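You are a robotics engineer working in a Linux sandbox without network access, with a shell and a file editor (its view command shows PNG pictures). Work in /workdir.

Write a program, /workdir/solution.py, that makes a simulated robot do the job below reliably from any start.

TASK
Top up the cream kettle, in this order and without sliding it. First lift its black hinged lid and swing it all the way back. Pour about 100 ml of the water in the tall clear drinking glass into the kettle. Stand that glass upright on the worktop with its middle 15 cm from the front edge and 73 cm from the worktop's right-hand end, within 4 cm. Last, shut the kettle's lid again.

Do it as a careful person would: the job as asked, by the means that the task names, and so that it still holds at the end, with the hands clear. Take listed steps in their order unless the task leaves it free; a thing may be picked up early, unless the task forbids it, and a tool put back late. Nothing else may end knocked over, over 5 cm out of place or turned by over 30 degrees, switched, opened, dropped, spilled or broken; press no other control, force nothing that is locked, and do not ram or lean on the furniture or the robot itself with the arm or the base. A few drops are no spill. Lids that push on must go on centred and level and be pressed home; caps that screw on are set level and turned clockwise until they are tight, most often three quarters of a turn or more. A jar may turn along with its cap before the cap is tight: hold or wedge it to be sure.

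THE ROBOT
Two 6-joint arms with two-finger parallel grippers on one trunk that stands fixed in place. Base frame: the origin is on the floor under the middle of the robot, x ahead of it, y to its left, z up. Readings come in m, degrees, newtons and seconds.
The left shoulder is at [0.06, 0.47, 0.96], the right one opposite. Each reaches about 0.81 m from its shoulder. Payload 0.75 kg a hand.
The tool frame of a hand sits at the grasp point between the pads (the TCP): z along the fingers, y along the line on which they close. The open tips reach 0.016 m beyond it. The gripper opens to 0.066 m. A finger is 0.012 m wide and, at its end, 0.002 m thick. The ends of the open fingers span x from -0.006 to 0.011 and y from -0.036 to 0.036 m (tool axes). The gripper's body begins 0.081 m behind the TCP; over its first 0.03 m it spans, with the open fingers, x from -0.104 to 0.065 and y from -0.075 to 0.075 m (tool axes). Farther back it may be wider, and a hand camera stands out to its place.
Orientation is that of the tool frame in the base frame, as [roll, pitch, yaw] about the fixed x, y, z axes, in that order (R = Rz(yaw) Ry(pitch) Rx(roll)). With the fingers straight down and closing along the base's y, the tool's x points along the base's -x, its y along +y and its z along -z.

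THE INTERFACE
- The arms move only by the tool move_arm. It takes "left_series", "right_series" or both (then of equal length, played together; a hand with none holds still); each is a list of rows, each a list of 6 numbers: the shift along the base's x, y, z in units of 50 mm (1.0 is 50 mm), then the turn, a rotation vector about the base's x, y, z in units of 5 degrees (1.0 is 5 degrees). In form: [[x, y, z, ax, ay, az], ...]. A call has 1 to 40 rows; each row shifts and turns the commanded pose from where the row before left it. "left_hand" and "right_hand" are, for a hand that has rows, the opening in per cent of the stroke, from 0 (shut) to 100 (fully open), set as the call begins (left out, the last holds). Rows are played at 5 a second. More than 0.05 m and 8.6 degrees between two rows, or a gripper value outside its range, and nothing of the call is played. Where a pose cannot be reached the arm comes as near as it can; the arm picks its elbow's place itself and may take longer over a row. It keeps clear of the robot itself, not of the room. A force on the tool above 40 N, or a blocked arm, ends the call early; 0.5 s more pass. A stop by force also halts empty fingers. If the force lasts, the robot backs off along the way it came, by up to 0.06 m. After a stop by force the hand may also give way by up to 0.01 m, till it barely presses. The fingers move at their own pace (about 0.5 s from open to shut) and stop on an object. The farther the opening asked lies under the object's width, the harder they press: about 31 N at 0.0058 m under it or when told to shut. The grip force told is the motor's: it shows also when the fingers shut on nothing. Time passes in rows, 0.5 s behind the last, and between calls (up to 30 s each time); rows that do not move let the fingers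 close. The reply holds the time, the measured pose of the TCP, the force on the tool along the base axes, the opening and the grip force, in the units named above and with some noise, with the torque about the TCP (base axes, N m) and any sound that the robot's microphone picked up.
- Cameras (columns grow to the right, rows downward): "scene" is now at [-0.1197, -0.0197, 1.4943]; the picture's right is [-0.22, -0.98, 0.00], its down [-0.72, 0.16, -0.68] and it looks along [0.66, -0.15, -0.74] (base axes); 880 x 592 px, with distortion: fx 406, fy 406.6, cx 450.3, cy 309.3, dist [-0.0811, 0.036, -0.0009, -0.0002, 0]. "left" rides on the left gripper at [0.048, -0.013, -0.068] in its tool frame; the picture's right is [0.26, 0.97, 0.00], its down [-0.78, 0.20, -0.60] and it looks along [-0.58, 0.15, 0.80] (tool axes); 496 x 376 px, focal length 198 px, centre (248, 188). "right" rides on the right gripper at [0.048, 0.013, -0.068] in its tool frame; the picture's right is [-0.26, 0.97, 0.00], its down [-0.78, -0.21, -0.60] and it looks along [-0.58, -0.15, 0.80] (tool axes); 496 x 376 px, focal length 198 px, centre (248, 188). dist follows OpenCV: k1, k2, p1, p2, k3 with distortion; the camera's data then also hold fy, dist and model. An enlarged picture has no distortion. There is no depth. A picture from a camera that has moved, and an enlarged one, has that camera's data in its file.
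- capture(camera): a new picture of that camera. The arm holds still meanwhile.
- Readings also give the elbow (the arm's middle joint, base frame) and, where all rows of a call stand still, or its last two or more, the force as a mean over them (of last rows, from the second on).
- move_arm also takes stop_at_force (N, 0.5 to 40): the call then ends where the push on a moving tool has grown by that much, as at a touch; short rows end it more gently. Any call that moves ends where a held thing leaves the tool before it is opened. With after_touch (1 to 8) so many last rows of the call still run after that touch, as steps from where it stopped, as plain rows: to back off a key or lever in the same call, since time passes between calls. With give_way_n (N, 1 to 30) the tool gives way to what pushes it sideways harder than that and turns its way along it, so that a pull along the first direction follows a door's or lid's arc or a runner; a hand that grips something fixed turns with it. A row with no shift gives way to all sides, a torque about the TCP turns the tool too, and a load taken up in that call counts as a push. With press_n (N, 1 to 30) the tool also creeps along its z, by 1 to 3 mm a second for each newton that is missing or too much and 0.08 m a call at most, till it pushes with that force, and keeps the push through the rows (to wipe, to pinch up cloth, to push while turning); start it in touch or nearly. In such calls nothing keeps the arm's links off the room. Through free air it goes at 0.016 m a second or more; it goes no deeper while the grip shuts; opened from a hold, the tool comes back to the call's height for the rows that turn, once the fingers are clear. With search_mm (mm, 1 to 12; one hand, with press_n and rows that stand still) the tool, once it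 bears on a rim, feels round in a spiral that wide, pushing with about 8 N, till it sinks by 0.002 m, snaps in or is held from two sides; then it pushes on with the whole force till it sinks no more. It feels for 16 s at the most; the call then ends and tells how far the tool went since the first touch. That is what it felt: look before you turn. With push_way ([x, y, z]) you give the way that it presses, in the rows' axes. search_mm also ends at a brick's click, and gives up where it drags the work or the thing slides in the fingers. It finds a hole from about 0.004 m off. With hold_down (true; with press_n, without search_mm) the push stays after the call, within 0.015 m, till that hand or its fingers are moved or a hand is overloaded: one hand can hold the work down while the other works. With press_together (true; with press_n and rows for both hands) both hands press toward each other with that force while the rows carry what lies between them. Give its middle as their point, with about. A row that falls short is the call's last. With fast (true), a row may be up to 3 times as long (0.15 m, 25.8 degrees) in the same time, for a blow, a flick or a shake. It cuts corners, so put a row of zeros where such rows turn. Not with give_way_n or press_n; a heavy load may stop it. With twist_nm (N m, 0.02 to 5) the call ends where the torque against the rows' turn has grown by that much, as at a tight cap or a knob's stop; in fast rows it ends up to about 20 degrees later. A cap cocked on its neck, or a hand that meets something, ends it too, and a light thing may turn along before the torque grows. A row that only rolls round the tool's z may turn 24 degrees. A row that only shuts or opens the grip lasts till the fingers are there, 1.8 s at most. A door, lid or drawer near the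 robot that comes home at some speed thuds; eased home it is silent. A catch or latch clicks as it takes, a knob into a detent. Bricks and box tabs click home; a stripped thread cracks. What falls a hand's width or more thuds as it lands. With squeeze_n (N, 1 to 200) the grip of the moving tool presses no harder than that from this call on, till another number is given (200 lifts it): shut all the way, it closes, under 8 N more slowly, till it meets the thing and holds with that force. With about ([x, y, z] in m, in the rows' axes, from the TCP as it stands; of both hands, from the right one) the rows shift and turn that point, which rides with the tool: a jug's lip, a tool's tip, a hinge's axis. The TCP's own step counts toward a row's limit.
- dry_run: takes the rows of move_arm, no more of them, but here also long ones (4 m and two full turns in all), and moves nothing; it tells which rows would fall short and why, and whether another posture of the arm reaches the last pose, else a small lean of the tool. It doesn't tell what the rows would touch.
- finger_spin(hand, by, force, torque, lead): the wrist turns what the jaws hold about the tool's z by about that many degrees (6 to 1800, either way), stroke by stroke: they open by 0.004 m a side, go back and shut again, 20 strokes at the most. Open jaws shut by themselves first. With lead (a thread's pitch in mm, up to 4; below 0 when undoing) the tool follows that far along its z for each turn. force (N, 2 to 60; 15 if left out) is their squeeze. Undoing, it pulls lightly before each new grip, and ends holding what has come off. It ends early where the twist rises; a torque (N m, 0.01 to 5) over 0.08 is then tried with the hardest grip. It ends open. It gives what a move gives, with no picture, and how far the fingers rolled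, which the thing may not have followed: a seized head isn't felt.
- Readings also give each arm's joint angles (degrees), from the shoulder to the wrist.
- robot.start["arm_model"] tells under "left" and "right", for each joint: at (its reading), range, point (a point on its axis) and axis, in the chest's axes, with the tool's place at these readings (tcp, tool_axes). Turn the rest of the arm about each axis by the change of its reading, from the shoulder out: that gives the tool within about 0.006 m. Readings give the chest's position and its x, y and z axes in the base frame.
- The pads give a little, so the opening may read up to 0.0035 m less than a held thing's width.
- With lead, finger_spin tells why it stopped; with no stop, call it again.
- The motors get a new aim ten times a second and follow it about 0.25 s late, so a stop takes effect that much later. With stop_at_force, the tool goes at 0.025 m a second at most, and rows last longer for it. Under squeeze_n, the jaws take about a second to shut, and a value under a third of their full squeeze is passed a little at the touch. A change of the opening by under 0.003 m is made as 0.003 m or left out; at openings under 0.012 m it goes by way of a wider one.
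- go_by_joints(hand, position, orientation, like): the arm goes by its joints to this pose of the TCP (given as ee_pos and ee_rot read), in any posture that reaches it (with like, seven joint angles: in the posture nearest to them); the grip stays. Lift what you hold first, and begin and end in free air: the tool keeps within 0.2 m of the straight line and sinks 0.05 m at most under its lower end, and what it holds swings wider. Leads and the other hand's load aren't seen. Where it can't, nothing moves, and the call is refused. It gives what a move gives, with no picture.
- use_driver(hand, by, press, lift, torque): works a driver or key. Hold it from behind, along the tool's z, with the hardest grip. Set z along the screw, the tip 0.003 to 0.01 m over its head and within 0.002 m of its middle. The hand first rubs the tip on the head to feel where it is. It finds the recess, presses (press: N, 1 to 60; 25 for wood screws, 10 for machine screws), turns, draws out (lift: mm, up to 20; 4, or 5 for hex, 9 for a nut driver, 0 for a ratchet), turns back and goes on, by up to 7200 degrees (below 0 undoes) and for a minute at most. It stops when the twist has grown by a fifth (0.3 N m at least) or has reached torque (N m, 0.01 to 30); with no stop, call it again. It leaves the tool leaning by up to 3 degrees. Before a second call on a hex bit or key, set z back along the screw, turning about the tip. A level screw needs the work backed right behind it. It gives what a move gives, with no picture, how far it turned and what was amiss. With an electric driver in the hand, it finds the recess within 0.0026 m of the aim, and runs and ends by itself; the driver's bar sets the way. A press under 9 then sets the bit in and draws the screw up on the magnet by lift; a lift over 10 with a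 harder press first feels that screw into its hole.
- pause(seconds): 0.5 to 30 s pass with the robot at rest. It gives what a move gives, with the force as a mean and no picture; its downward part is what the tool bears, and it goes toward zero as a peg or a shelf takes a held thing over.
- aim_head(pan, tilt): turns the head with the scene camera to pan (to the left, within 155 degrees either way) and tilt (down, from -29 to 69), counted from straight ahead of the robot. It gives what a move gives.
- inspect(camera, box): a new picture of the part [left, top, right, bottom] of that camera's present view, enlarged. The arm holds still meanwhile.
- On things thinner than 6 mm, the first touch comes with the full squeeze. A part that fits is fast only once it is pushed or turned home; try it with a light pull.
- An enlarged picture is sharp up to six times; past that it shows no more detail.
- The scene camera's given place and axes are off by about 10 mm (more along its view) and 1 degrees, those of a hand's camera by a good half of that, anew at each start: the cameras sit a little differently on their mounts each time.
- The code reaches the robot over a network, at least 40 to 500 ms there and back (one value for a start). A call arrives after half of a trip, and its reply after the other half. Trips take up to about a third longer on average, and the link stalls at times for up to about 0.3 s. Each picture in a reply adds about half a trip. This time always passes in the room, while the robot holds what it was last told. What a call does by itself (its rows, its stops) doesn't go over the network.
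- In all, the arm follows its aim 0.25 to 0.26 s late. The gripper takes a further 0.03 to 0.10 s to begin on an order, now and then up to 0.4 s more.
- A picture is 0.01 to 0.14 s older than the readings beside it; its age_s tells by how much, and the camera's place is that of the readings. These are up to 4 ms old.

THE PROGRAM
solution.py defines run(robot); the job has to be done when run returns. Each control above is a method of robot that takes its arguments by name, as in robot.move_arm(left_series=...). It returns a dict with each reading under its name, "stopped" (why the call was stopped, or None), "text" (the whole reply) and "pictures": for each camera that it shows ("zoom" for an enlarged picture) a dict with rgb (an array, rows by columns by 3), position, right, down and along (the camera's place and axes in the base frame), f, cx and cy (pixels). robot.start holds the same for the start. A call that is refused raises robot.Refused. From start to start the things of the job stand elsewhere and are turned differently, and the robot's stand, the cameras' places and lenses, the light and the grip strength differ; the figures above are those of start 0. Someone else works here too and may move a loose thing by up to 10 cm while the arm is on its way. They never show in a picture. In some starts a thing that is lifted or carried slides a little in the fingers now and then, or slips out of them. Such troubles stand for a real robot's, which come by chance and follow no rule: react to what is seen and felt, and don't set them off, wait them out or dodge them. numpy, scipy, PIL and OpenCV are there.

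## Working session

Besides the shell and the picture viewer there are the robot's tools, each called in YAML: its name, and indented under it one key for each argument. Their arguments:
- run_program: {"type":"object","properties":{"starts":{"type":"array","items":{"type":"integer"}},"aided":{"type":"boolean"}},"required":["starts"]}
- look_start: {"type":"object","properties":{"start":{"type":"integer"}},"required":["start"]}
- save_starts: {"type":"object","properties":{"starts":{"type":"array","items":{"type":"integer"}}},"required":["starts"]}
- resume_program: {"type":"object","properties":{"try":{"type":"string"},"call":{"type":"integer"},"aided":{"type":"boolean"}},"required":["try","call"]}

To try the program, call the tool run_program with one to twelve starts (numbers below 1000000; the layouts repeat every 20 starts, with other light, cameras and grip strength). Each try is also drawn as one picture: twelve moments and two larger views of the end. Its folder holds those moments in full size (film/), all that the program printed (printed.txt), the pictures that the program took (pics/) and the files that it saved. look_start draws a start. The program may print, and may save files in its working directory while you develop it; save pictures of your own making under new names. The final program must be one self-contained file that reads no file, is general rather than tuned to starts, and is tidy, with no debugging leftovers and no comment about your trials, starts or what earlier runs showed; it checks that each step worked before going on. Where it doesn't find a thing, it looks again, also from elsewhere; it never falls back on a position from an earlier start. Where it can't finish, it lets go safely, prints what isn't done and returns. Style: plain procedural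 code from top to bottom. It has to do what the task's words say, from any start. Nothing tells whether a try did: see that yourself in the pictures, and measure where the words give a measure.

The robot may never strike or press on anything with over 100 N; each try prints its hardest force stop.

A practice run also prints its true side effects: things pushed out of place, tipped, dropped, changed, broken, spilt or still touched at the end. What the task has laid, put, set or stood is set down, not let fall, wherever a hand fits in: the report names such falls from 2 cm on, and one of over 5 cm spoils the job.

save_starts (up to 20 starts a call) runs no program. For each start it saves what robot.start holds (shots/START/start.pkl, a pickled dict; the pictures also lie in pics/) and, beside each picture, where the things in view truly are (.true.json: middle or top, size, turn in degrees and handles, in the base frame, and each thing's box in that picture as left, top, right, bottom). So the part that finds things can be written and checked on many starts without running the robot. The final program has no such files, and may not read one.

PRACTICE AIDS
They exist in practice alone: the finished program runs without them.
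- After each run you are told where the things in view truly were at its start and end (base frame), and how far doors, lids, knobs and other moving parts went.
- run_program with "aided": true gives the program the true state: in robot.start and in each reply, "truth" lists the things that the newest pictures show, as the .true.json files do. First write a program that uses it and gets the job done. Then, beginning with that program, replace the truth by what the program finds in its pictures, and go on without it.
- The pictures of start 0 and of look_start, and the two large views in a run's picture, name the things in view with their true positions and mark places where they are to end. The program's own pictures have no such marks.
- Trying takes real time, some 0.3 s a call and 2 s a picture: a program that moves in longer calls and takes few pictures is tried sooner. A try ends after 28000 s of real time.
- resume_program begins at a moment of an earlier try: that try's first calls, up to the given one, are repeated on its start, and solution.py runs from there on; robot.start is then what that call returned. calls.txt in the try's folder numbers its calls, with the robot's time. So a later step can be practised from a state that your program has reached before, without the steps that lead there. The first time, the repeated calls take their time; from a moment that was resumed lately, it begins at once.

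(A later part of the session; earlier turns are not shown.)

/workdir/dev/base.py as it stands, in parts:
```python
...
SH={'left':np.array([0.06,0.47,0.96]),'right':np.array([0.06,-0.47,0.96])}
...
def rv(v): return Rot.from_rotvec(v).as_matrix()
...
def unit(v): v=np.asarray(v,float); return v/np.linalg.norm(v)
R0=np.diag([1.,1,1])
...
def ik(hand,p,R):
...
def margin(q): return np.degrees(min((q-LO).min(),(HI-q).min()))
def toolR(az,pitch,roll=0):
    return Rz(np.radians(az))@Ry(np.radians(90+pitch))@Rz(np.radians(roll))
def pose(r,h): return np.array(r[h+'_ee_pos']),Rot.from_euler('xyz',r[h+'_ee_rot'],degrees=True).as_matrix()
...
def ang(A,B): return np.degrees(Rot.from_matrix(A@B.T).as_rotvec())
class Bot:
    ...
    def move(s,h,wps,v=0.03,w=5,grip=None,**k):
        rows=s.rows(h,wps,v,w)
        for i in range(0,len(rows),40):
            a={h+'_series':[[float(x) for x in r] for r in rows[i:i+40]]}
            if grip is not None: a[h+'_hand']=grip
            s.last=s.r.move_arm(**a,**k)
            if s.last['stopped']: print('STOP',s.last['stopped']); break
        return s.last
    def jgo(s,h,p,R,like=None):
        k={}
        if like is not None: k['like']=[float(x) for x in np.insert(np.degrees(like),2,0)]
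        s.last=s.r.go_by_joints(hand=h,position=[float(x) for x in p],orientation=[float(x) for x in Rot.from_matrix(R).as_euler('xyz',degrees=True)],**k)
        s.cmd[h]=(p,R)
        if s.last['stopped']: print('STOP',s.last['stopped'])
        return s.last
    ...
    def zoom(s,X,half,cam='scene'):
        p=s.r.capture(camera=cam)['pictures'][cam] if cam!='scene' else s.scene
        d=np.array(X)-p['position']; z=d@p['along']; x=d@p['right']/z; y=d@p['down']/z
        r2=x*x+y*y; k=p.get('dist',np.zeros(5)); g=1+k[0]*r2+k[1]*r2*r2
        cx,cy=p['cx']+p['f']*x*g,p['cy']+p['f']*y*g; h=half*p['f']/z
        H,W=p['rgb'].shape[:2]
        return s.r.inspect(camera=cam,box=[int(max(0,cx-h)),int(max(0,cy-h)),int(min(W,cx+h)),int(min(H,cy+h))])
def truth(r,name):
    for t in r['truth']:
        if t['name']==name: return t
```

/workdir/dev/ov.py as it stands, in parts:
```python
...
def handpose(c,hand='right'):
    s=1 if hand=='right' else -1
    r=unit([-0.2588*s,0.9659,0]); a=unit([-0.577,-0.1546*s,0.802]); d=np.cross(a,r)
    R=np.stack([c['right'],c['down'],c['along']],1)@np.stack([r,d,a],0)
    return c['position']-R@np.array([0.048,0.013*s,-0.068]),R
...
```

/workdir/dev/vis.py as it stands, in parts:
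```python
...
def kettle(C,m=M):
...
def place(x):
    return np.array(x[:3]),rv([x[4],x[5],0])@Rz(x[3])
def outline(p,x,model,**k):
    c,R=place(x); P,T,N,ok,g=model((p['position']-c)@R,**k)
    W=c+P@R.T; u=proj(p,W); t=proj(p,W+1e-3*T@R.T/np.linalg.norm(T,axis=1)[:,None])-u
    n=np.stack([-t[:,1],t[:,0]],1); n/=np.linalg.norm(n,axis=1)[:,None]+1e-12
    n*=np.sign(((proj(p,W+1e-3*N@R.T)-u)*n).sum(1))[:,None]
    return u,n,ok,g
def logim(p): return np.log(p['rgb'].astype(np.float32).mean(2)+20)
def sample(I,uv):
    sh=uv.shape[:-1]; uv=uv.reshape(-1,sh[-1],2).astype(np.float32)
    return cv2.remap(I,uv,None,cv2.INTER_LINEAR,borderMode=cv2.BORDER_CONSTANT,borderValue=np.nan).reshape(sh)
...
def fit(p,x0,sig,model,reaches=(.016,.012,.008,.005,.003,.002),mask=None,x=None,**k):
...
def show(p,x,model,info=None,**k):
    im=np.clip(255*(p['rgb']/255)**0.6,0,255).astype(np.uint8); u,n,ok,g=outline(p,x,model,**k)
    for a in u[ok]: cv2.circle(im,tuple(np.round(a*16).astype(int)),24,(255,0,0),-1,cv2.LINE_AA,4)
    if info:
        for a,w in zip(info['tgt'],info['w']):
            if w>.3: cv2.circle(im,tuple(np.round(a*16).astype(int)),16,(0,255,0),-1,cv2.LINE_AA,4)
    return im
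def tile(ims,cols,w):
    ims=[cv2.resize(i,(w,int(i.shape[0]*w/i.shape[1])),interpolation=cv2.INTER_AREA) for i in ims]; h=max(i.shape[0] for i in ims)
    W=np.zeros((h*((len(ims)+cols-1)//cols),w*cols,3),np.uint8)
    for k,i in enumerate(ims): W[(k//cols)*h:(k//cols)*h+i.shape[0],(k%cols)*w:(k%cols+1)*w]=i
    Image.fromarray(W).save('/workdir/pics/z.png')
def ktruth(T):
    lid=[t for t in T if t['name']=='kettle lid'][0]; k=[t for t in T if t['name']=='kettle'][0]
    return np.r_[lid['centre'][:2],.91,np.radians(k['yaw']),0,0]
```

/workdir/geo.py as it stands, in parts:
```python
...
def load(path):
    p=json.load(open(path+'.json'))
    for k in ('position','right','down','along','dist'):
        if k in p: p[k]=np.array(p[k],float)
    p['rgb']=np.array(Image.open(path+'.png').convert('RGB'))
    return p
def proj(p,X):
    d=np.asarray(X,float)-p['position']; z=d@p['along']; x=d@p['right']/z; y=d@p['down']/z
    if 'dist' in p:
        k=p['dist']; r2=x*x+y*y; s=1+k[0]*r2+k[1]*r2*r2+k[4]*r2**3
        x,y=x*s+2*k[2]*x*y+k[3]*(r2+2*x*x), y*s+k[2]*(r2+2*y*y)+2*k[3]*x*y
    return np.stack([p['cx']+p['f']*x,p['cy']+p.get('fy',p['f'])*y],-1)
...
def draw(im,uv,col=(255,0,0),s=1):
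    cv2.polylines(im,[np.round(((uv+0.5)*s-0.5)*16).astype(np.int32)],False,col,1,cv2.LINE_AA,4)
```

View /workdir/pics/z.png

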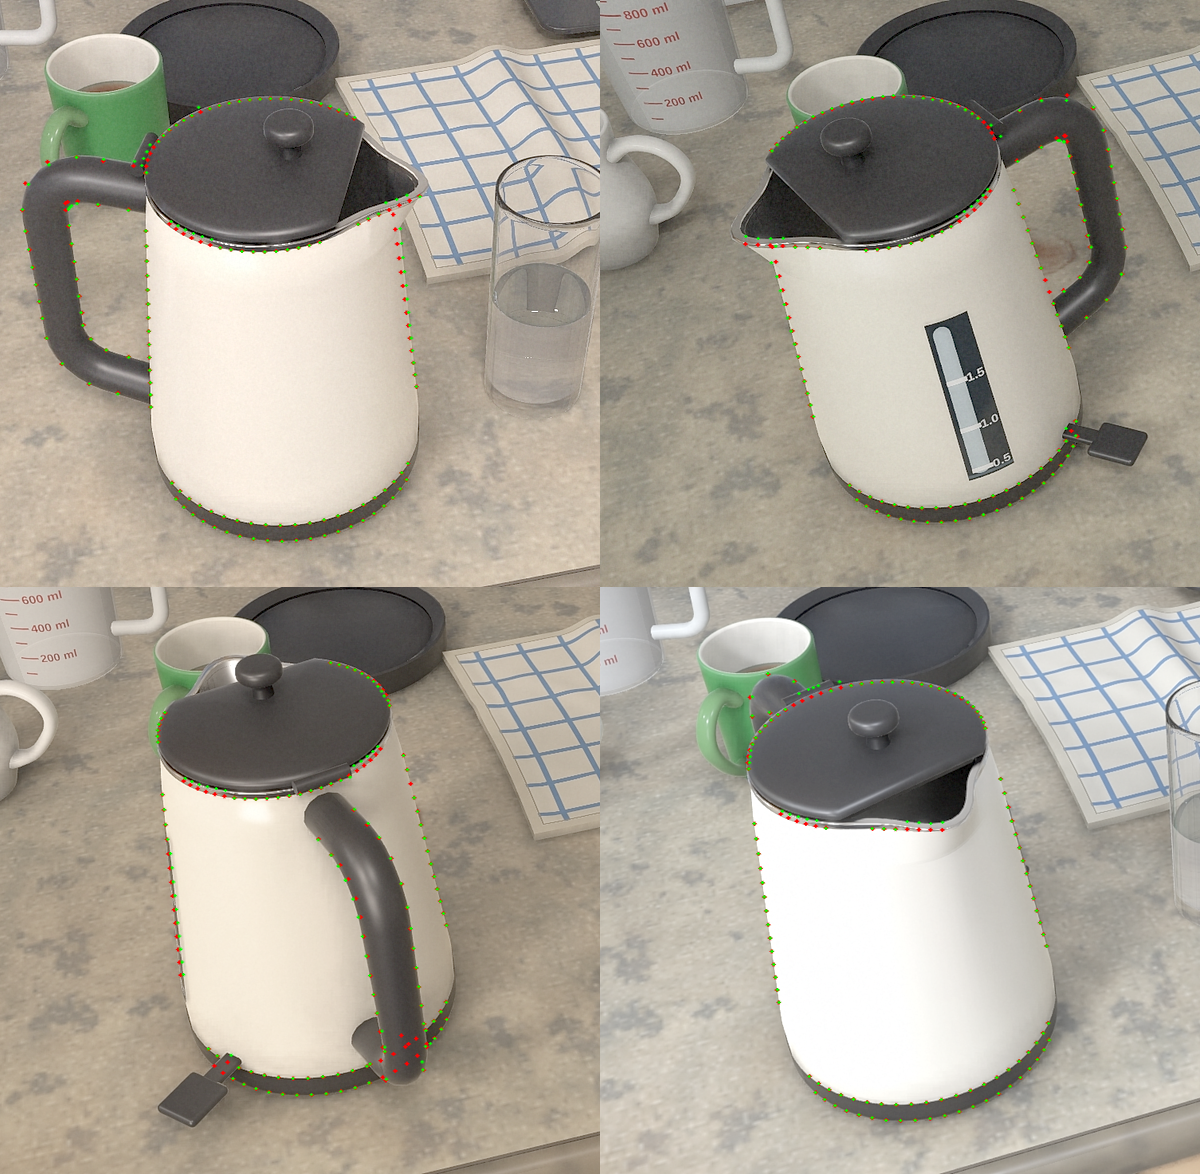

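```bash
cd /workdir && python3 - <<'EOF'
import re
s=open('dev/vis.py').read()
s=re.sub(r"M=dict\(.*?kz=.222\)","M={'r0': 0.0774, 'r1': 0.0634, 'rb': 0.0782, 'zb': 0.014, 'rb0': 0.0779, 'rt': 0.0592, 'zt': 0.1918, 'rl': 0.0589, 'zl': 0.1993, 'cut': -0.038, 'tip': -0.0812, 'ztip': 0.1944, 'sy': 0.0121, 'hx': 0.1223, 'hx2': 0.127, 'hz': 0.1793, 'hz0': 0.1772, 'hz2': 0.0411, 'hr': 0.0111, 'kx': -0.016, 'kr': 0.012, 'kz': 0.222}",s,flags=re.S)
open('dev/vis.py','w').write(s)
EOF
cat > dev/f1.py <<'EOF'
from vis import *
from ov import handpose
ims=[]
for h in('right','left'):
    A=np.array([load(f'shots/{s}/pics/000_{h}')['rgb'] for s in range(20)]).astype(float)
    print([load(f'shots/{s}/pics/000_{h}')['f'] for s in range(20)])
    im=np.clip(255*(A.mean(0)/255)**.6,0,255).astype(np.uint8); im=cv2.resize(im,None,fx=2,fy=2,interpolation=cv2.INTER_CUBIC)
    c=load(f'shots/0/pics/000_{h}'); P,R=handpose(c,h)
    d=pickle.load(open('shots/0/start.pkl','rb')); p0,R0=pose(d,h); print((c['position']-p0)@R0,c['right']@R0,c['down']@R0,c['along']@R0)
    for y in(-.034,.034): draw(im,proj(c,P+np.array([[-.028,y*1.1,-.05],[-.004,y,.016],[.008,y,.016],[.034,y*1.1,-.05]])@R.T),s=2)
    ims.append(im)
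tile(ims,2,992)
EOF
python3 dev/f1.py
```

```text
[197.8, 197.8, 197.8, 197.8, 197.8, 197.8, 197.8, 197.8, 197.8, 197.8, 197.8, 197.8, 197.8, 197.8, 197.8, 197.8, 197.8, 197.8, 197.8, 197.8]
[ 0.04727708  0.0133     -0.06817161] [-0.25781676  0.9661      0.00150015] [-0.77575437 -0.2062     -0.59653028] [-0.57601718 -0.155       0.80259823]
[197.8, 197.8, 197.8, 197.8, 197.8, 197.8, 197.8, 197.8, 197.8, 197.8, 197.8, 197.8, 197.8, 197.8, 197.8, 197.8, 197.8, 197.8, 197.8, 197.8]
[ 0.04644404 -0.01309662 -0.06665463] [2.54180106e-01 9.67159979e-01 3.86536884e-04] [-0.776502    0.20432255 -0.596193  ] [-0.57665991  0.15129831  0.80283092]
```

View /workdir/pics/z.png

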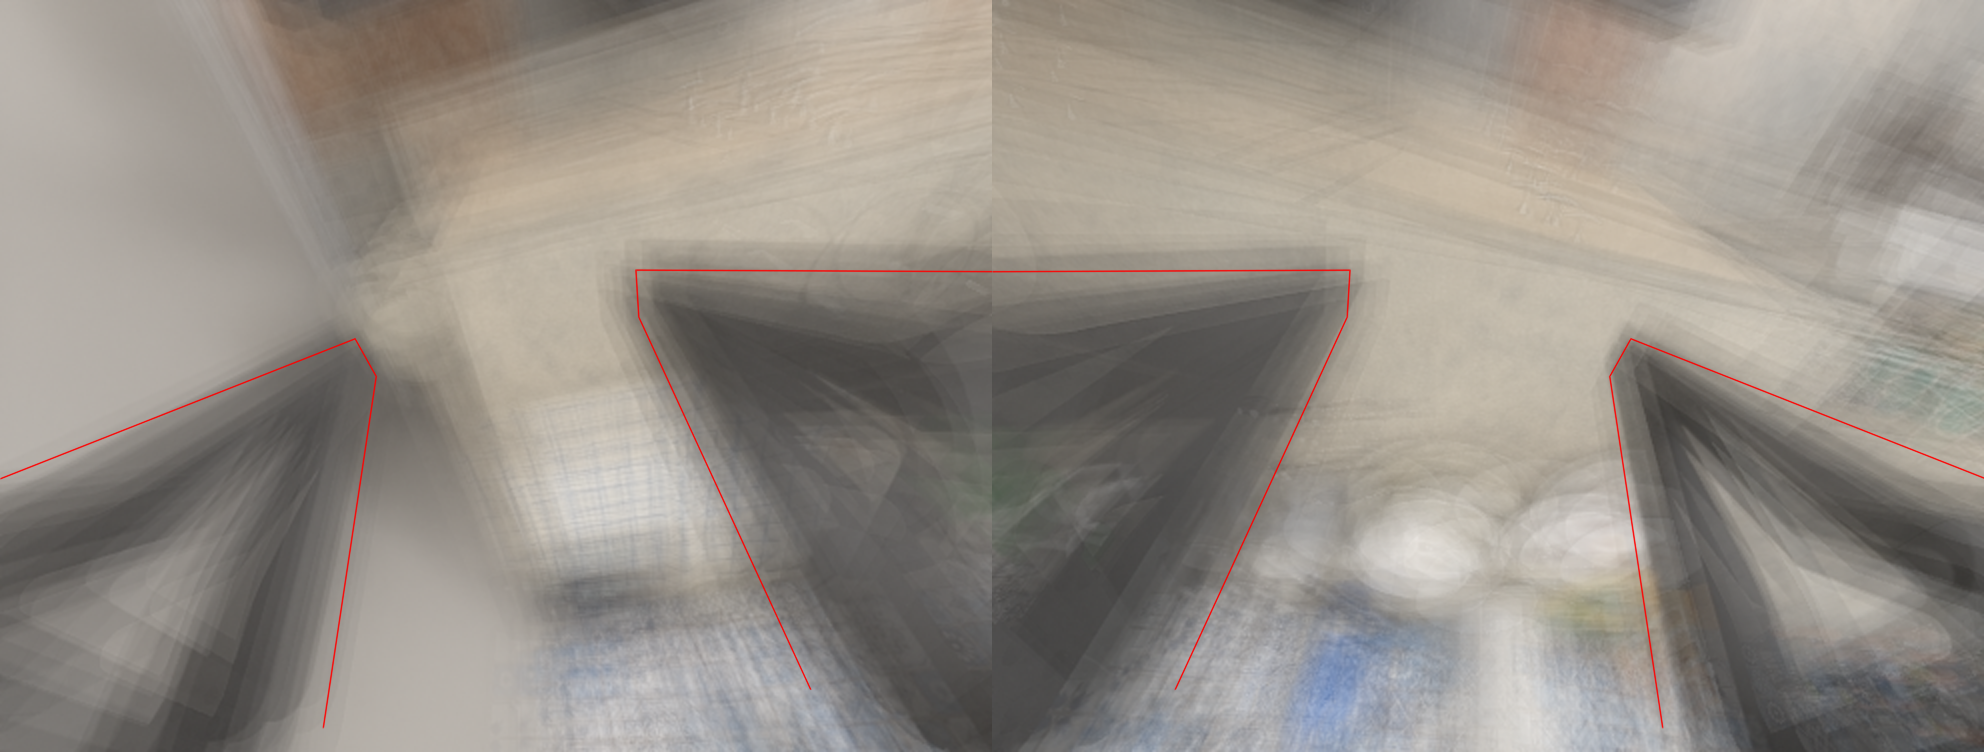

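```bash
cd /workdir && cat >> dev/vis.py <<'EOF'
FM=dict(xt=.008,yt=.0355,xb=-.004,yb=.034,x1=.034,y1=.0374,x2=-.028,y2=.0374,ye=.034)
def mount(h):
    s=1 if h=='right' else -1
    r=unit([-0.2588*s,0.9659,0]); a=unit([-0.5760,-0.1543*s,0.8027]); a=unit(a-r*(a@r))
    return np.array([0.0475,0.0131*s,-0.0678]),np.stack([r,np.cross(a,r),a],1)
def fingers(C,m=FM,o=0):
    out=[]
    for s in(1,-1):
        for A,B,N,n,hi in(([m['xt'],m['yt'],.016],[m['x1'],m['y1'],-.05],[1,0,0],16,.6),([m['xb'],m['yb'],.016],[m['x2'],m['y2'],-.05],[-1,-1,0],16,.7),([m['xt'],m['ye'],.016],[m['xb'],m['yb'],.016],[0,-1,1],6,.8)):
            A,B,N=[np.array(v)*[1,s,1] for v in(A,B,N)]; f=np.linspace(.04 if n>6 else .2,hi,n)[:,None]
            P=A+(B-A)*f; out.append((P-o,0*P+(B-A),0*P+N,np.ones(n,bool),np.zeros(n)))
    return [np.concatenate([o[i] for o in out]) for i in range(5)]
def intool(p,h):
    o,A=mount(h); return {**p,'position':o,'right':A[:,0],'down':A[:,1],'along':A[:,2]}
EOF
sed -i 's/px=p\[.f.\]\/((x\[:3\]+\[0,0,.15\]-p\[.position.\])@p\[.along.\])/c,R=place(x); px=p["f"]\/np.median((c+model((p["position"]-c)@R,**k)[0]@R.T-p["position"])@p["along"])/' dev/vis.py
cat > dev/f2.py <<'EOF'
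from vis import *
np.set_printoptions(suppress=True,precision=2,linewidth=200)
data=[(intool(load(f'shots/{s}/pics/000_{h}'),h),np.r_[mount(h)[0],0,0,0]) for h in('right','left') for s in range(20)]
sig=np.array([.003,.003,.003,.007,.007,.007]); m=dict(FM); keys=list(FM)
xs=[x for p,x in data]
for rnd in range(5):
    res=[fit(p,x0,sig,fingers,x=x,m=m,o=x0[:3],reaches=(.008,.006,.004,.002,.001) if rnd<2 else (.002,.001)) for (p,x0),x in zip(data,xs)]; xs=[r[0] for r in res]
    A=np.zeros((len(keys),)*2); B=np.zeros(len(keys))
    for (p,x0),(x,inf) in zip(data,res):
        f=lambda x,m:((outline(p,x,fingers,m=m,o=x0[:3])[0]-inf['tgt'])*inf['n']).sum(1)
        r=f(x,m); W=inf['w']/(1+(r/(.0005*inf['px']))**2)**2
        Jx=np.stack([(f(x+1e-4*e,m)-r)/1e-4 for e in np.eye(6)],1); Jm=np.stack([(f(x,{**m,k:m[k]+1e-4})-r)/1e-4 for k in keys],1)
        H=np.linalg.inv(Jx.T@(Jx*W[:,None])+np.diag(1/sig**2)); Cx=Jm.T@(Jx*W[:,None])
        A+=Jm.T@(Jm*W[:,None])-Cx@H@Cx.T; B+=Jm.T@(W*r)-Cx@H@(Jx.T@(W*r)+(x-x0)/sig**2)
    ps=np.array([.0003 if k in('ye','yb') else .004 for k in keys]); d=-np.linalg.solve(A+np.diag(1/ps**2),B+np.array([m[k]-FM[k] for k in keys])/ps**2)
    for k,v in zip(keys,d): m[k]=round(float(m[k]+v),4)
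    print(np.mean([r[1]['share'] for r in res]),np.mean([np.median(np.abs(r[1]['r'][r[1]['w']>.3])) for r in res]))
print(m)
E=np.array([x-x0 for (p,x0),x in zip(data,xs)]); E[:,:3]*=1000; E[:,3:]*=57.3; print(E.mean(0),E.std(0),np.abs(E).max(0)); print(np.array([r[1]['share'] for r in res]))
o=np.argsort([r[1]['share'] for r in res])[:3]
tile([show(data[i][0],res[i][0],fingers,res[i][1],m=m,o=data[i][1][:3]) for i in o],3,600)
EOF
python3 dev/f2.py
```

```text
0.4444078947368421 0.000973410775003002
0.5319078947368421 0.000607042948582892
0.568092105263158 0.0004265004878347131
0.5950657894736843 0.00033623124224875175
0.6134868421052632 0.0003095718494808901
{'xt': 0.0105, 'yt': 0.0342, 'xb': -0.0033, 'yb': 0.0336, 'x1': 0.0253, 'y1': 0.0581, 'x2': -0.0245, 'y2': 0.0389, 'ye': 0.0337}
[-0.05  0.54 -0.19  0.04 -0.02  0.03] [2.57 2.52 1.72 0.18 0.13 0.14] [4.91 7.4  4.25 0.44 0.39 0.27]
[0.83 0.53 0.51 0.68 0.67 0.49 0.58 0.71 0.82 0.64 0.24 0.64 0.51 0.86 0.34 0.64 0.29 0.45 0.47 0.42 0.5  0.5  0.71 0.84 0.42 0.84 0.86 0.53 0.42 0.84 0.78 0.68 0.42 0.86 0.63 0.72 0.7  0.82 0.83
 0.32]
```

View /workdir/pics/z.png

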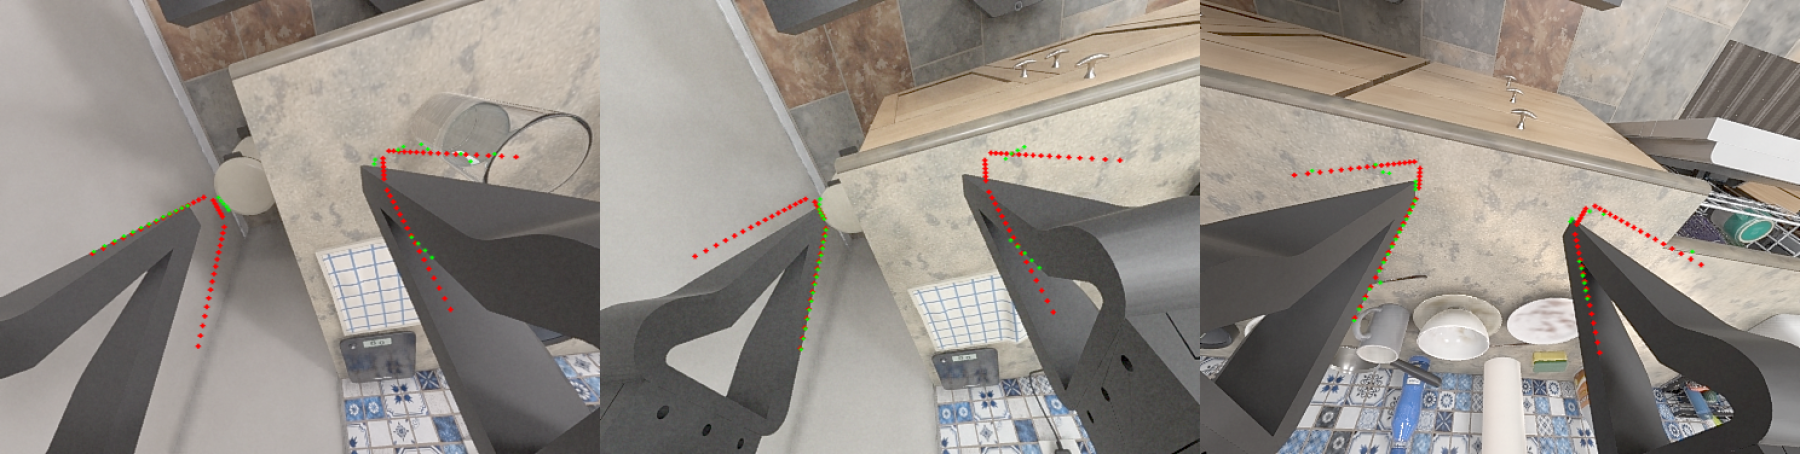

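```bash
cd /workdir && cat >> dev/vis.py <<'EOF'
def grid(*axes):
    return np.stack(np.meshgrid(*axes,indexing='ij'),-1).reshape(-1,len(axes))
def search(p,x,model,shifts,width,mask=None,cap=.35,**k):
    c,R=place(x); P=model((p['position']-c)@R,**k)[0]; u,n,ok,g=outline(p,x,model,**k); W=(c+P@R.T)[ok]; n=n[ok]
    d=max(1.,width*p['f']/np.median((W-p['position'])@p['along'])); I=cv2.GaussianBlur(logim(p),(0,0),d/2)
    if mask is not None: I[mask>.5]=np.nan
    S=[]
    for part in np.array_split(shifts,len(shifts)//4000+1):
        u=proj(p,W+part[:,None]); S.append(np.clip(np.nan_to_num(sample(I,u+n*d)-sample(I,u-n*d)),-cap,cap).mean(1)/cap)
    return np.concatenate(S)
EOF
sed -i "s/\[1,0,0\],16,.6)/[1,0,0],16,.4)/" dev/vis.py
python3 - <<'EOF'
s=open('/workdir/dev/f2.py').read()
s=s.replace("xs=[x for p,x in data]","""xs=[]; G=grid(*[np.arange(-.014,.0141,.002)]*3)
for p,x in data:
    S=search(p,x,fingers,G,.002,o=x[:3],cap=.6); xs.append(x+np.r_[G[S.argmax()],0,0,0])""").replace("(.008,.006,.004,.002,.001)","(.004,.002,.001)").replace("[.003,.003,.003,","[.004,.004,.004,").replace("range(5)","range(7)")
open('/workdir/dev/f2.py','w').write(s)
EOF
python3 dev/f2.py
```

```text
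0.5950657894736843 0.0006768140730720228
0.7154605263157895 0.00030966480676199203
0.7526315789473684 0.0001551415013232717
0.8355263157894737 0.00014831194780370174
0.8878289473684211 0.00012237291673770136
0.8875 0.00011882970357601311
0.8940789473684211 9.755681308188711e-05
{'xt': 0.009, 'yt': 0.0346, 'xb': -0.0008, 'yb': 0.0332, 'x1': 0.0239, 'y1': 0.0585, 'x2': -0.0227, 'y2': 0.0388, 'ye': 0.0333}
[-0.02  0.08  1.78  0.05  0.03  0.03] [4.21 3.54 3.8  0.23 0.15 0.12] [10.07  8.28  9.71  0.68  0.33  0.33]
[1.   0.96 0.92 0.95 0.92 0.76 0.97 1.   0.93 0.39 1.   0.84 0.76 1.   0.37 1.   0.42 0.71 0.36 1.   1.   0.99 1.   1.   1.   1.   1.   0.53 1.   0.99 1.   0.99 1.   1.   1.   1.   1.   1.   1.
 1.  ]
```

View /workdir/pics/z.png

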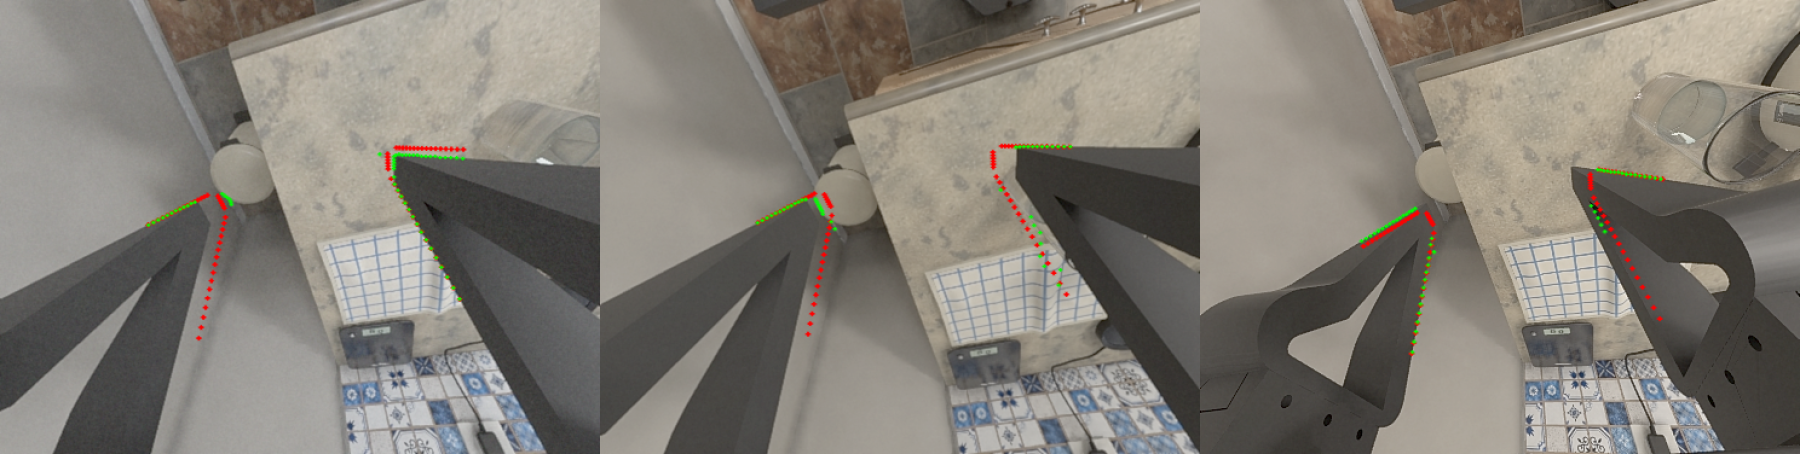

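```bash
cd /workdir && python3 - <<'EOF'
import re
s=open('dev/vis.py').read()
s=re.sub(r"FM=dict\(.*?\)","FM={'xt': 0.009, 'yt': 0.0346, 'xb': -0.0008, 'yb': 0.0336, 'x1': 0.0239, 'y1': 0.0585, 'x2': -0.0227, 'y2': 0.0388, 'ye': 0.0336}",s)
open('dev/vis.py','w').write(s)
s=open('/workdir/dev/f2.py').read()
s=s.replace("-.014,.0141","-.024,.0241").replace("[.004,.004,.004,.007,.007,.007]","[.005,.005,.005,.007,.007,.007]")
open('/workdir/dev/f2.py','w').write(s+"\nprint(E[:,:3].T.round(0))\n")
EOF
time python3 dev/f2.py
```

```text
0.9674342105263157 6.71206870227144e-05
0.9654605263157894 5.4548494155434e-05
0.9644736842105261 5.419097580577061e-05
0.9648026315789473 5.511947412349758e-05
0.9661184210526315 5.354993200366548e-05
0.9661184210526315 5.3131596307595075e-05
0.9661184210526315 5.317478885457391e-05
{'xt': 0.0093, 'yt': 0.0345, 'xb': -0.0006, 'yb': 0.0331, 'x1': 0.0234, 'y1': 0.061, 'x2': -0.0231, 'y2': 0.0391, 'ye': 0.0333}
[ 0.03 -0.1   0.9   0.03  0.05  0.03] [4.88 3.74 5.8  0.28 0.16 0.11] [10.33  8.4  15.13  0.72  0.34  0.28]
[1.   0.93 0.93 0.93 0.92 0.93 0.97 1.   0.93 0.74 1.   0.84 0.99 1.   0.91 1.   1.   0.71 1.   1.   1.   0.99 1.   1.   1.   0.99 1.   0.99 1.   0.99 1.   0.99 0.99 1.   1.   1.   1.   1.   0.99
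 0.99]
[[ -1.   3.   4.  -5.  -1.  -3.   4.   4.  -4.  -7.   2.  -3.   7.  -1.   8.   2.  -9.  -8.   6.   3.   2.  10.   3.  -2.   4.  -2.  -6.   8.  -2.  -1.  -3.  -2.   8.  -3.  -2.  -2.   5.  -0.  -4.
  -10.]
 [ -1.  -2.   4.   5.  -2.   2.   2.  -0.  -2.  -2.  -8.  -2.  -2.  -5.   6.  -6.  -6.  -2.   1.   4.  -2.  -4.  -4.  -1.  -5.   2.   4.   1.  -5.   0.   5.   1.   3.   2.  -1.   8.   2.   7.   2.
   -1.]
 [  5.  -3.  -0.   2.   1.  -6.   1.   3.  10.  10.  -4.  -4.  -4.   5. -15.   6.  11.   1. -12.  -3.   3.  -4.   1.   3.  -4.   7.   6. -10.  -3.   7.   9.   1.  -4.   2.   2.   3.   1.   9.   4.
    2.]]
real	0m11.954s
user	0m11.414s
sys	0m0.632s
```

View /workdir/pics/z.png

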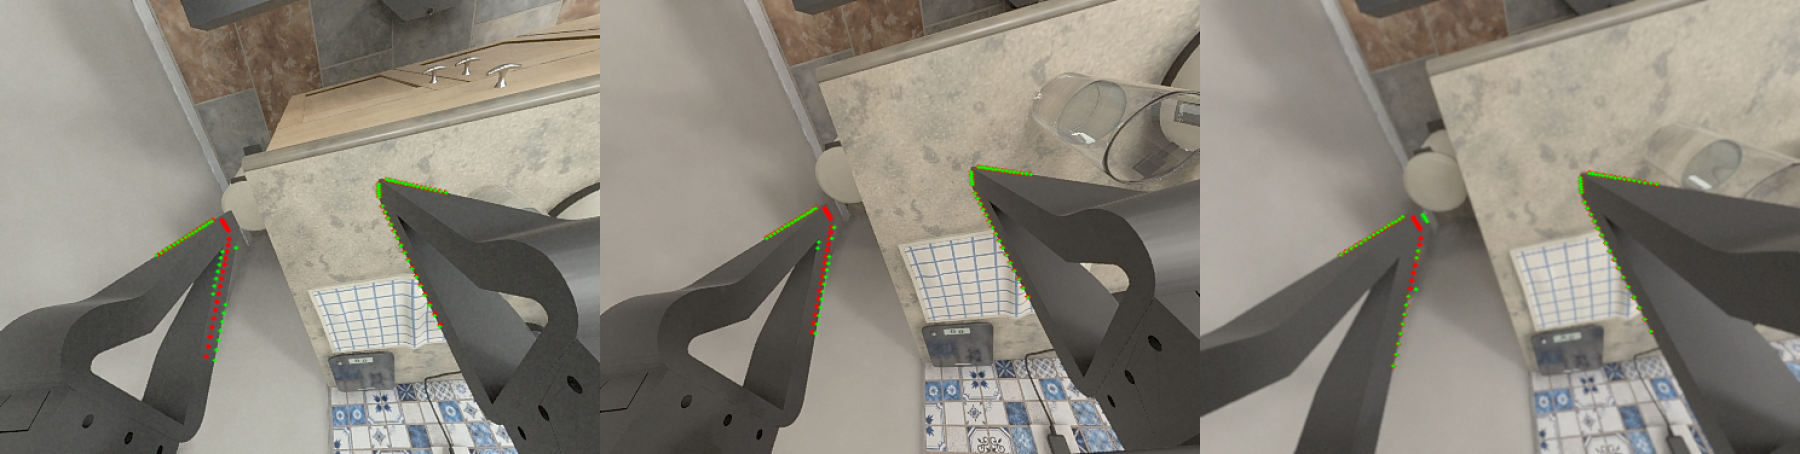

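```bash
cd /workdir && python3 - <<'EOF'
import re
s=open('dev/vis.py').read()
s=re.sub(r"FM=\{.*?\}","FM={'xt': 0.0093, 'yt': 0.0347, 'xb': -0.0006, 'yb': 0.0333, 'x1': 0.0234, 'y1': 0.061, 'x2': -0.0231, 'y2': 0.0393, 'ye': 0.0335}",s)
s+='''
def calibrate(pics,h):
    p=intool(pics[0],h); p['rgb']=np.mean([q['rgb'] for q in pics],0); o,A=mount(h); x0=np.r_[o,0,0,0]
    G=grid(*[np.arange(-.024,.0241,.002)]*3); S=search(p,x0,fingers,G,.002,o=o,cap=.6)
    x,inf=fit(p,x0,[.005,.005,.005,.007,.007,.007],fingers,x=x0+np.r_[G[S.argmax()],0,0,0],o=o,reaches=(.004,.002,.001))
    c,R=place(x); cam=o+R.T@(o-c); A2=R.T@A
    t={**p,'position':cam,'right':A2[:,0],'down':A2[:,1],'along':A2[:,2]}
    return dict(o=cam,A=A2,share=inf['share'],h=h)
def recam(p,cal):
    o,A=mount(cal['h']); R=np.stack([p['right'],p['down'],p['along']],1)@A.T; P=p['position']-R@o; B=R@cal['A']
    q={**p,'position':P+R@cal['o'],'right':B[:,0],'down':B[:,1],'along':B[:,2],'tcp':P,'R':R}
    mask=np.zeros(p['rgb'].shape[:2],np.float32)
    for s in(1,-1):
        pts=np.array([[.0115,.0347,.018],[-.002,.032,.018],[-.025,.037,-.05],[-.02,.09,-.05],[.03,.07,-.045],[.021,.048,-.02]])*[1,s,1]
        cv2.fillPoly(mask,[np.round(proj(q,P+pts@R.T)).astype(np.int32)],1)
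    q['mask']=mask; return q
'''
open('dev/vis.py','w').write(s)
EOF
cat > dev/k3.py <<'EOF'
from vis import *
import glob
np.set_printoptions(suppress=True,precision=1,linewidth=200)
ims=[]
for s,h in((0,'left'),(3,'right'),(1,'right')):
    fs=[f[:-4] for f in sorted(glob.glob(f'runs/005_start{s}/pics/*_{h}.png'))]; ps=[load(f) for f in fs]
    for q in ps: c=calibrate([q],h); print('  ',(c['o']-mount(h)[0])*1000,round(c['share'],2))
    cal=calibrate(ps[:2],h); x0=ktruth(json.load(open(f'runs/005_start{s}/truth.json')))
    for q in ps[1:3]:
        p=recam(q,cal); G=grid(*[np.arange(-.03,.0301,.003)]*3)
        def lidframe(C): 
            P,T,N,ok,g=kettle(C+[0,0,.2]); return P-[0,0,.2],T,N,ok,g
        x1=x0+[0,0,.2,0,0,0]
        S=search(p,x1,lidframe,G,.003,mask=p['mask'])
        x,inf=fit(p,x1,[.02,.02,.02,.06,.06,.06],lidframe,x=x1+np.r_[G[S.argmax()],0,0,0],mask=p['mask'],reaches=(.012,.008,.005,.003,.002))
        print(s,(x-x1)*([1000]*3+[57.3]*3),inf['share'],S.max())
        im=show(p,x,lidframe,inf); im[p['mask']>0,2]=128; ims.append(im)
tile(ims[::2]+ims[1::2],3,660)
EOF
python3 dev/k3.py
```

```text
   [-1.8  1.7 -3.3] 1.0
   [-1.7  1.8 -3.1] 0.82
   [-2.4  2.8 -1. ] 0.62
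0 [ -0.7 -10.6   7.6  -0.3   1.   -2.8] 0.9508196721311475 0.49018332
0 [ -5.2 -11.8   7.1   0.    1.   -2.9] 1.0 0.43116823
   [ 5.2 -5.1 -2.9] 0.92
   [ 5.1 -4.9 -2.8] 0.93
   [ 5.2 -5.  -2.7] 0.93
   [ 5.2 -5.1 -2.8] 1.0
   [ 5.2 -5.  -2.8] 0.99
   [ 5.2 -5.  -2.9] 1.0
3 [-7.4 -0.5 -7.   1.2 -2.7  2.8] 0.9078947368421053 0.5177223
3 [-5.9  2.3 -4.6  2.  -2.   2.7] 0.9193548387096774 0.48654684
   [-3.   2.6  2.4] 0.93
   [-1.1  5.6 -2. ] 0.54
   [-3.2  3.   2.9] 0.62
   [-3.1  2.7  2.9] 0.89
   [-3.1  2.7  2.8] 0.95
   [-3.2  2.8  2.9] 0.87
1 [-3.2  9.   1.1  0.1  0.8  1.4] 0.9523809523809523 0.59429574
1 [-3.4  7.4  0.9 -0.   1.1  1.4] 0.9622641509433962 0.50795275
```

View /workdir/pics/z.png

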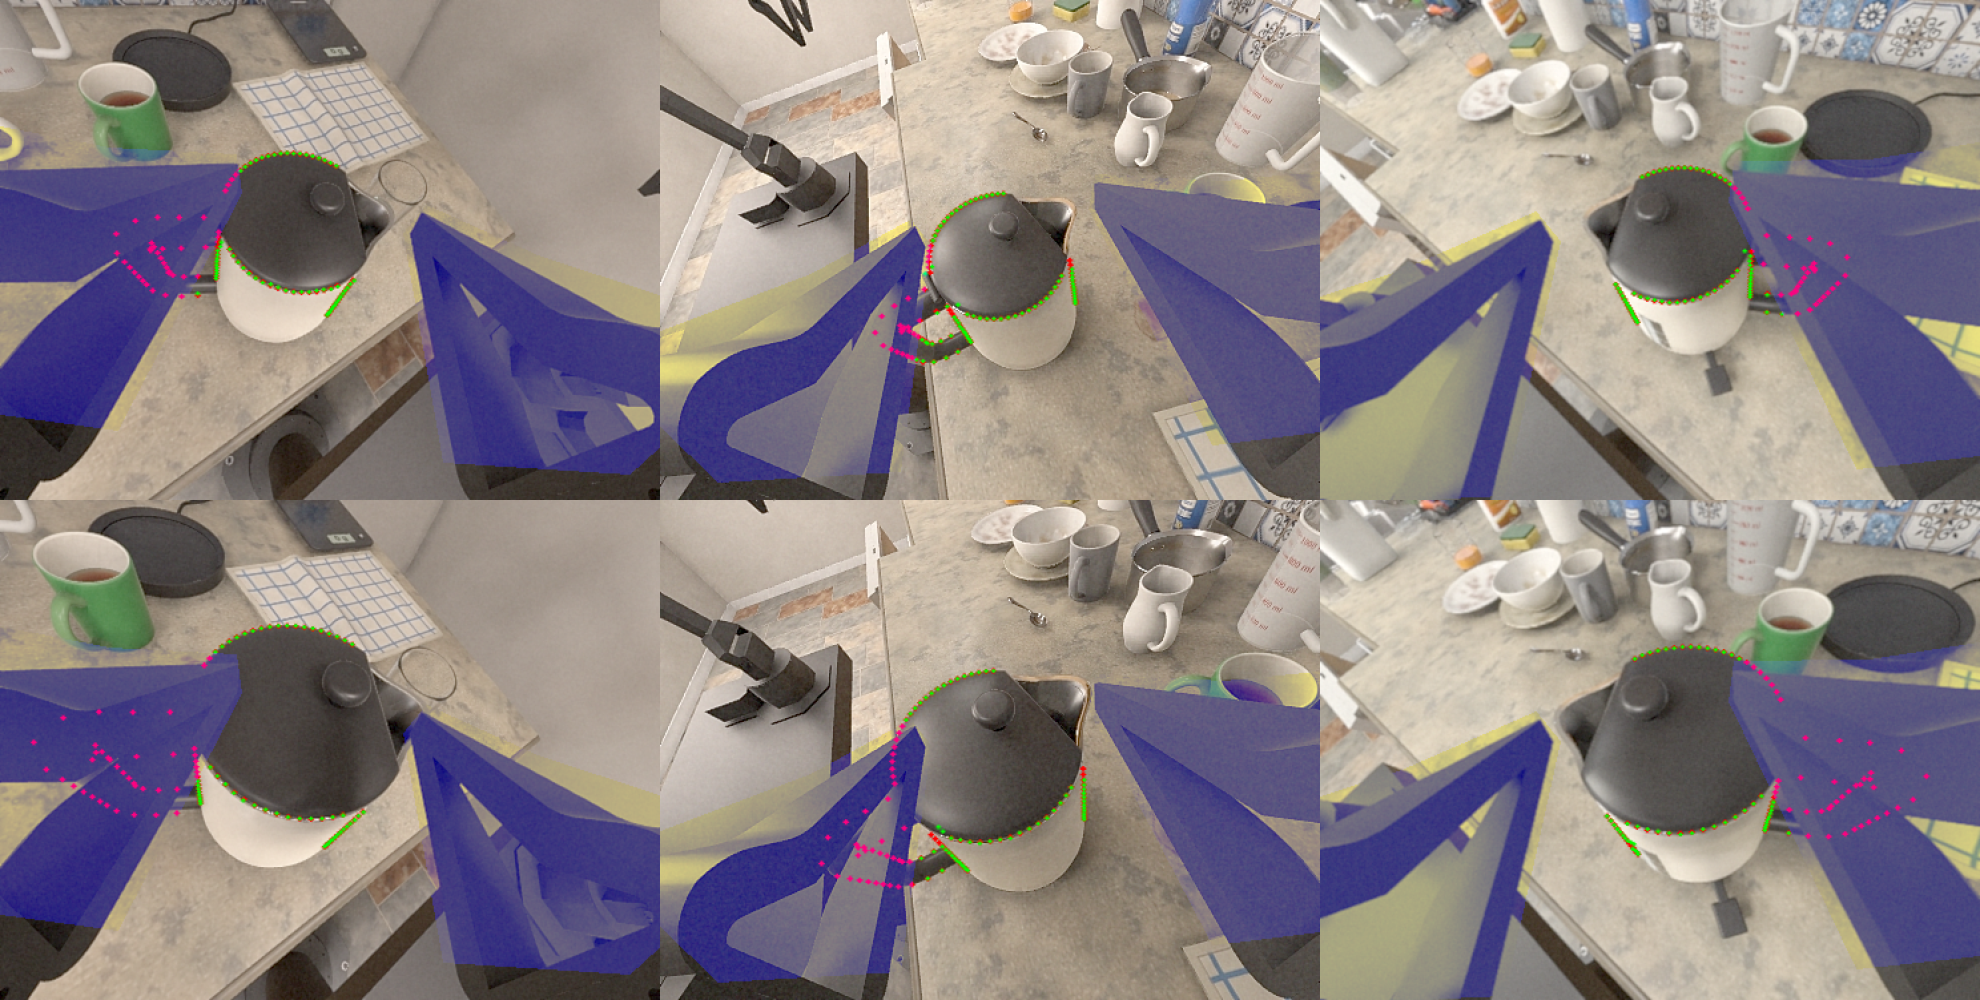

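```bash
cd /workdir
cat > dev/mk.sh <<'EOF'
#!/bin/bash
cd /workdir
(cat dev/base.py; grep -v '^import sys' geo.py; grep -v -e '^import sys' -e '^from geo' dev/vis.py; cat dev/$1.py) > solution.py
EOF
cat > dev/e3.py <<'EOF'
def best(h,p,R):
    s=ik(h,p,R)
    return max(s,key=margin) if s else None
def lidframe(C): 
    P,T,N,ok,g=kettle(C+[0,0,.2]); return P-[0,0,.2],T,N,ok,g
def settle(b,h,p,R,n=3,**k):
    for i in range(n):
        P,Q=pose(b.last,h)
        if i and np.linalg.norm(p-P)<.0012: break
        b.move(h,[(b.cmd[h][0]+(p-P)*(1 if i==0 else .9),R@Q.T@b.cmd[h][1])],v=.015,**k)
def run(robot):
    b=Bot(robot); b.scene=robot.start['pictures']['scene']
    np.set_printoptions(suppress=True,linewidth=200,precision=4)
    lid=truth(robot.start,'kettle lid'); k=truth(robot.start,'kettle'); x1=ktruth(robot.start['truth'])+[0,0,.2,0,0,0]
    kn=np.array(lid['handles'][0]); opts=[]
    for h in SH:
        d=kn-SH[h]; nat=np.degrees(np.arctan2(d[1],d[0]))
        for da in range(-40,41,5):
            az=nat+da; R=toolR(az,25,180); q=best(h,kn,R)
            if q is None or margin(q)<10 or q[2]<np.radians(35): continue
            phi=abs((k['yaw']-az+180)%360-180)
            opts.append((abs(phi-110),h,az))
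    _,h,az=min(opts); print(h,az,_)
    R=toolR(az,25,180)
    p=kn-R[:,2]*0.08+[0,0,.06]
    b.jgo(h,p,R,best(h,p,R)); pic=robot.capture(camera=h)['pictures'][h]
    cal=calibrate([robot.start['pictures'][h],pic],h)
    def look(pic):
        p=recam(pic,cal); G=grid(*[np.arange(-.03,.0301,.003)]*3); S=search(p,x1,lidframe,G,.003,mask=p['mask'])
        x,inf=fit(p,x1,[.02,.02,.02,.06,.06,.06],lidframe,x=x1+np.r_[G[S.argmax()],0,0,0],mask=p['mask'],reaches=(.012,.008,.005,.003,.002))
        c,A=place(x); c0,A0=place(x1); dR=A@A0.T; true=c0+dR.T@(p['tcp']-c)
        print('fit',inf['share'],(p['tcp']-true)*1000,ang(dR,np.eye(3))); return p['tcp']-true,dR
    dp,dR=look(pic)
    settle(b,h,kn-R[:,2]*0.04+[0,0,.012]+dp,dR@R,2); dp,dR=look(robot.capture(camera=h)['pictures'][h])
    settle(b,h,kn+dp,dR@R); b.show(h,'at knob'); robot.capture(camera=h); b.zoom(kn,.1)
    b.move(h,[b.cmd[h]],grip=0,squeeze_n=5); b.show(h,'shut'); robot.capture(camera=h)
    pv=np.array(lid['pivot']); ax=unit(lid['axis']); off=b.cmd[h][0]-(kn+dp); oR=b.cmd[h][1]@R.T
    def at(t):
        A=rv(ax*np.radians(t)); return pv+A@(kn-pv)+dp+off,oR@A@R
    def tr():
        r=b.zoom(kn+[0,0,.03],.12); print('   lid',truth(r,'kettle lid')['now'],truth(r,'kettle')['centre'],truth(r,'kettle')['yaw'])
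    b.move(h,[at(t) for t in range(4,45,4)]); b.show(h,'44'); tr()
    b.move(h,[at(t) for t in range(48,85,4)]); b.show(h,'84'); tr()
    b.move(h,[b.cmd[h]]*3,grip=70); b.show(h,'open'); tr(); robot.pause(seconds=3); tr()
    b.move(h,[b.cmd[h]],grip=0,squeeze_n=5); b.show(h,'shut')
    b.move(h,[at(t) for t in range(80,55,-4)]); b.show(h,'56'); tr()
    b.move(h,[b.cmd[h]]*3,grip=100); b.show(h,'open'); tr(); robot.pause(seconds=3); tr()
EOF
dev/mk.sh e3
```

```text
(no output)
```

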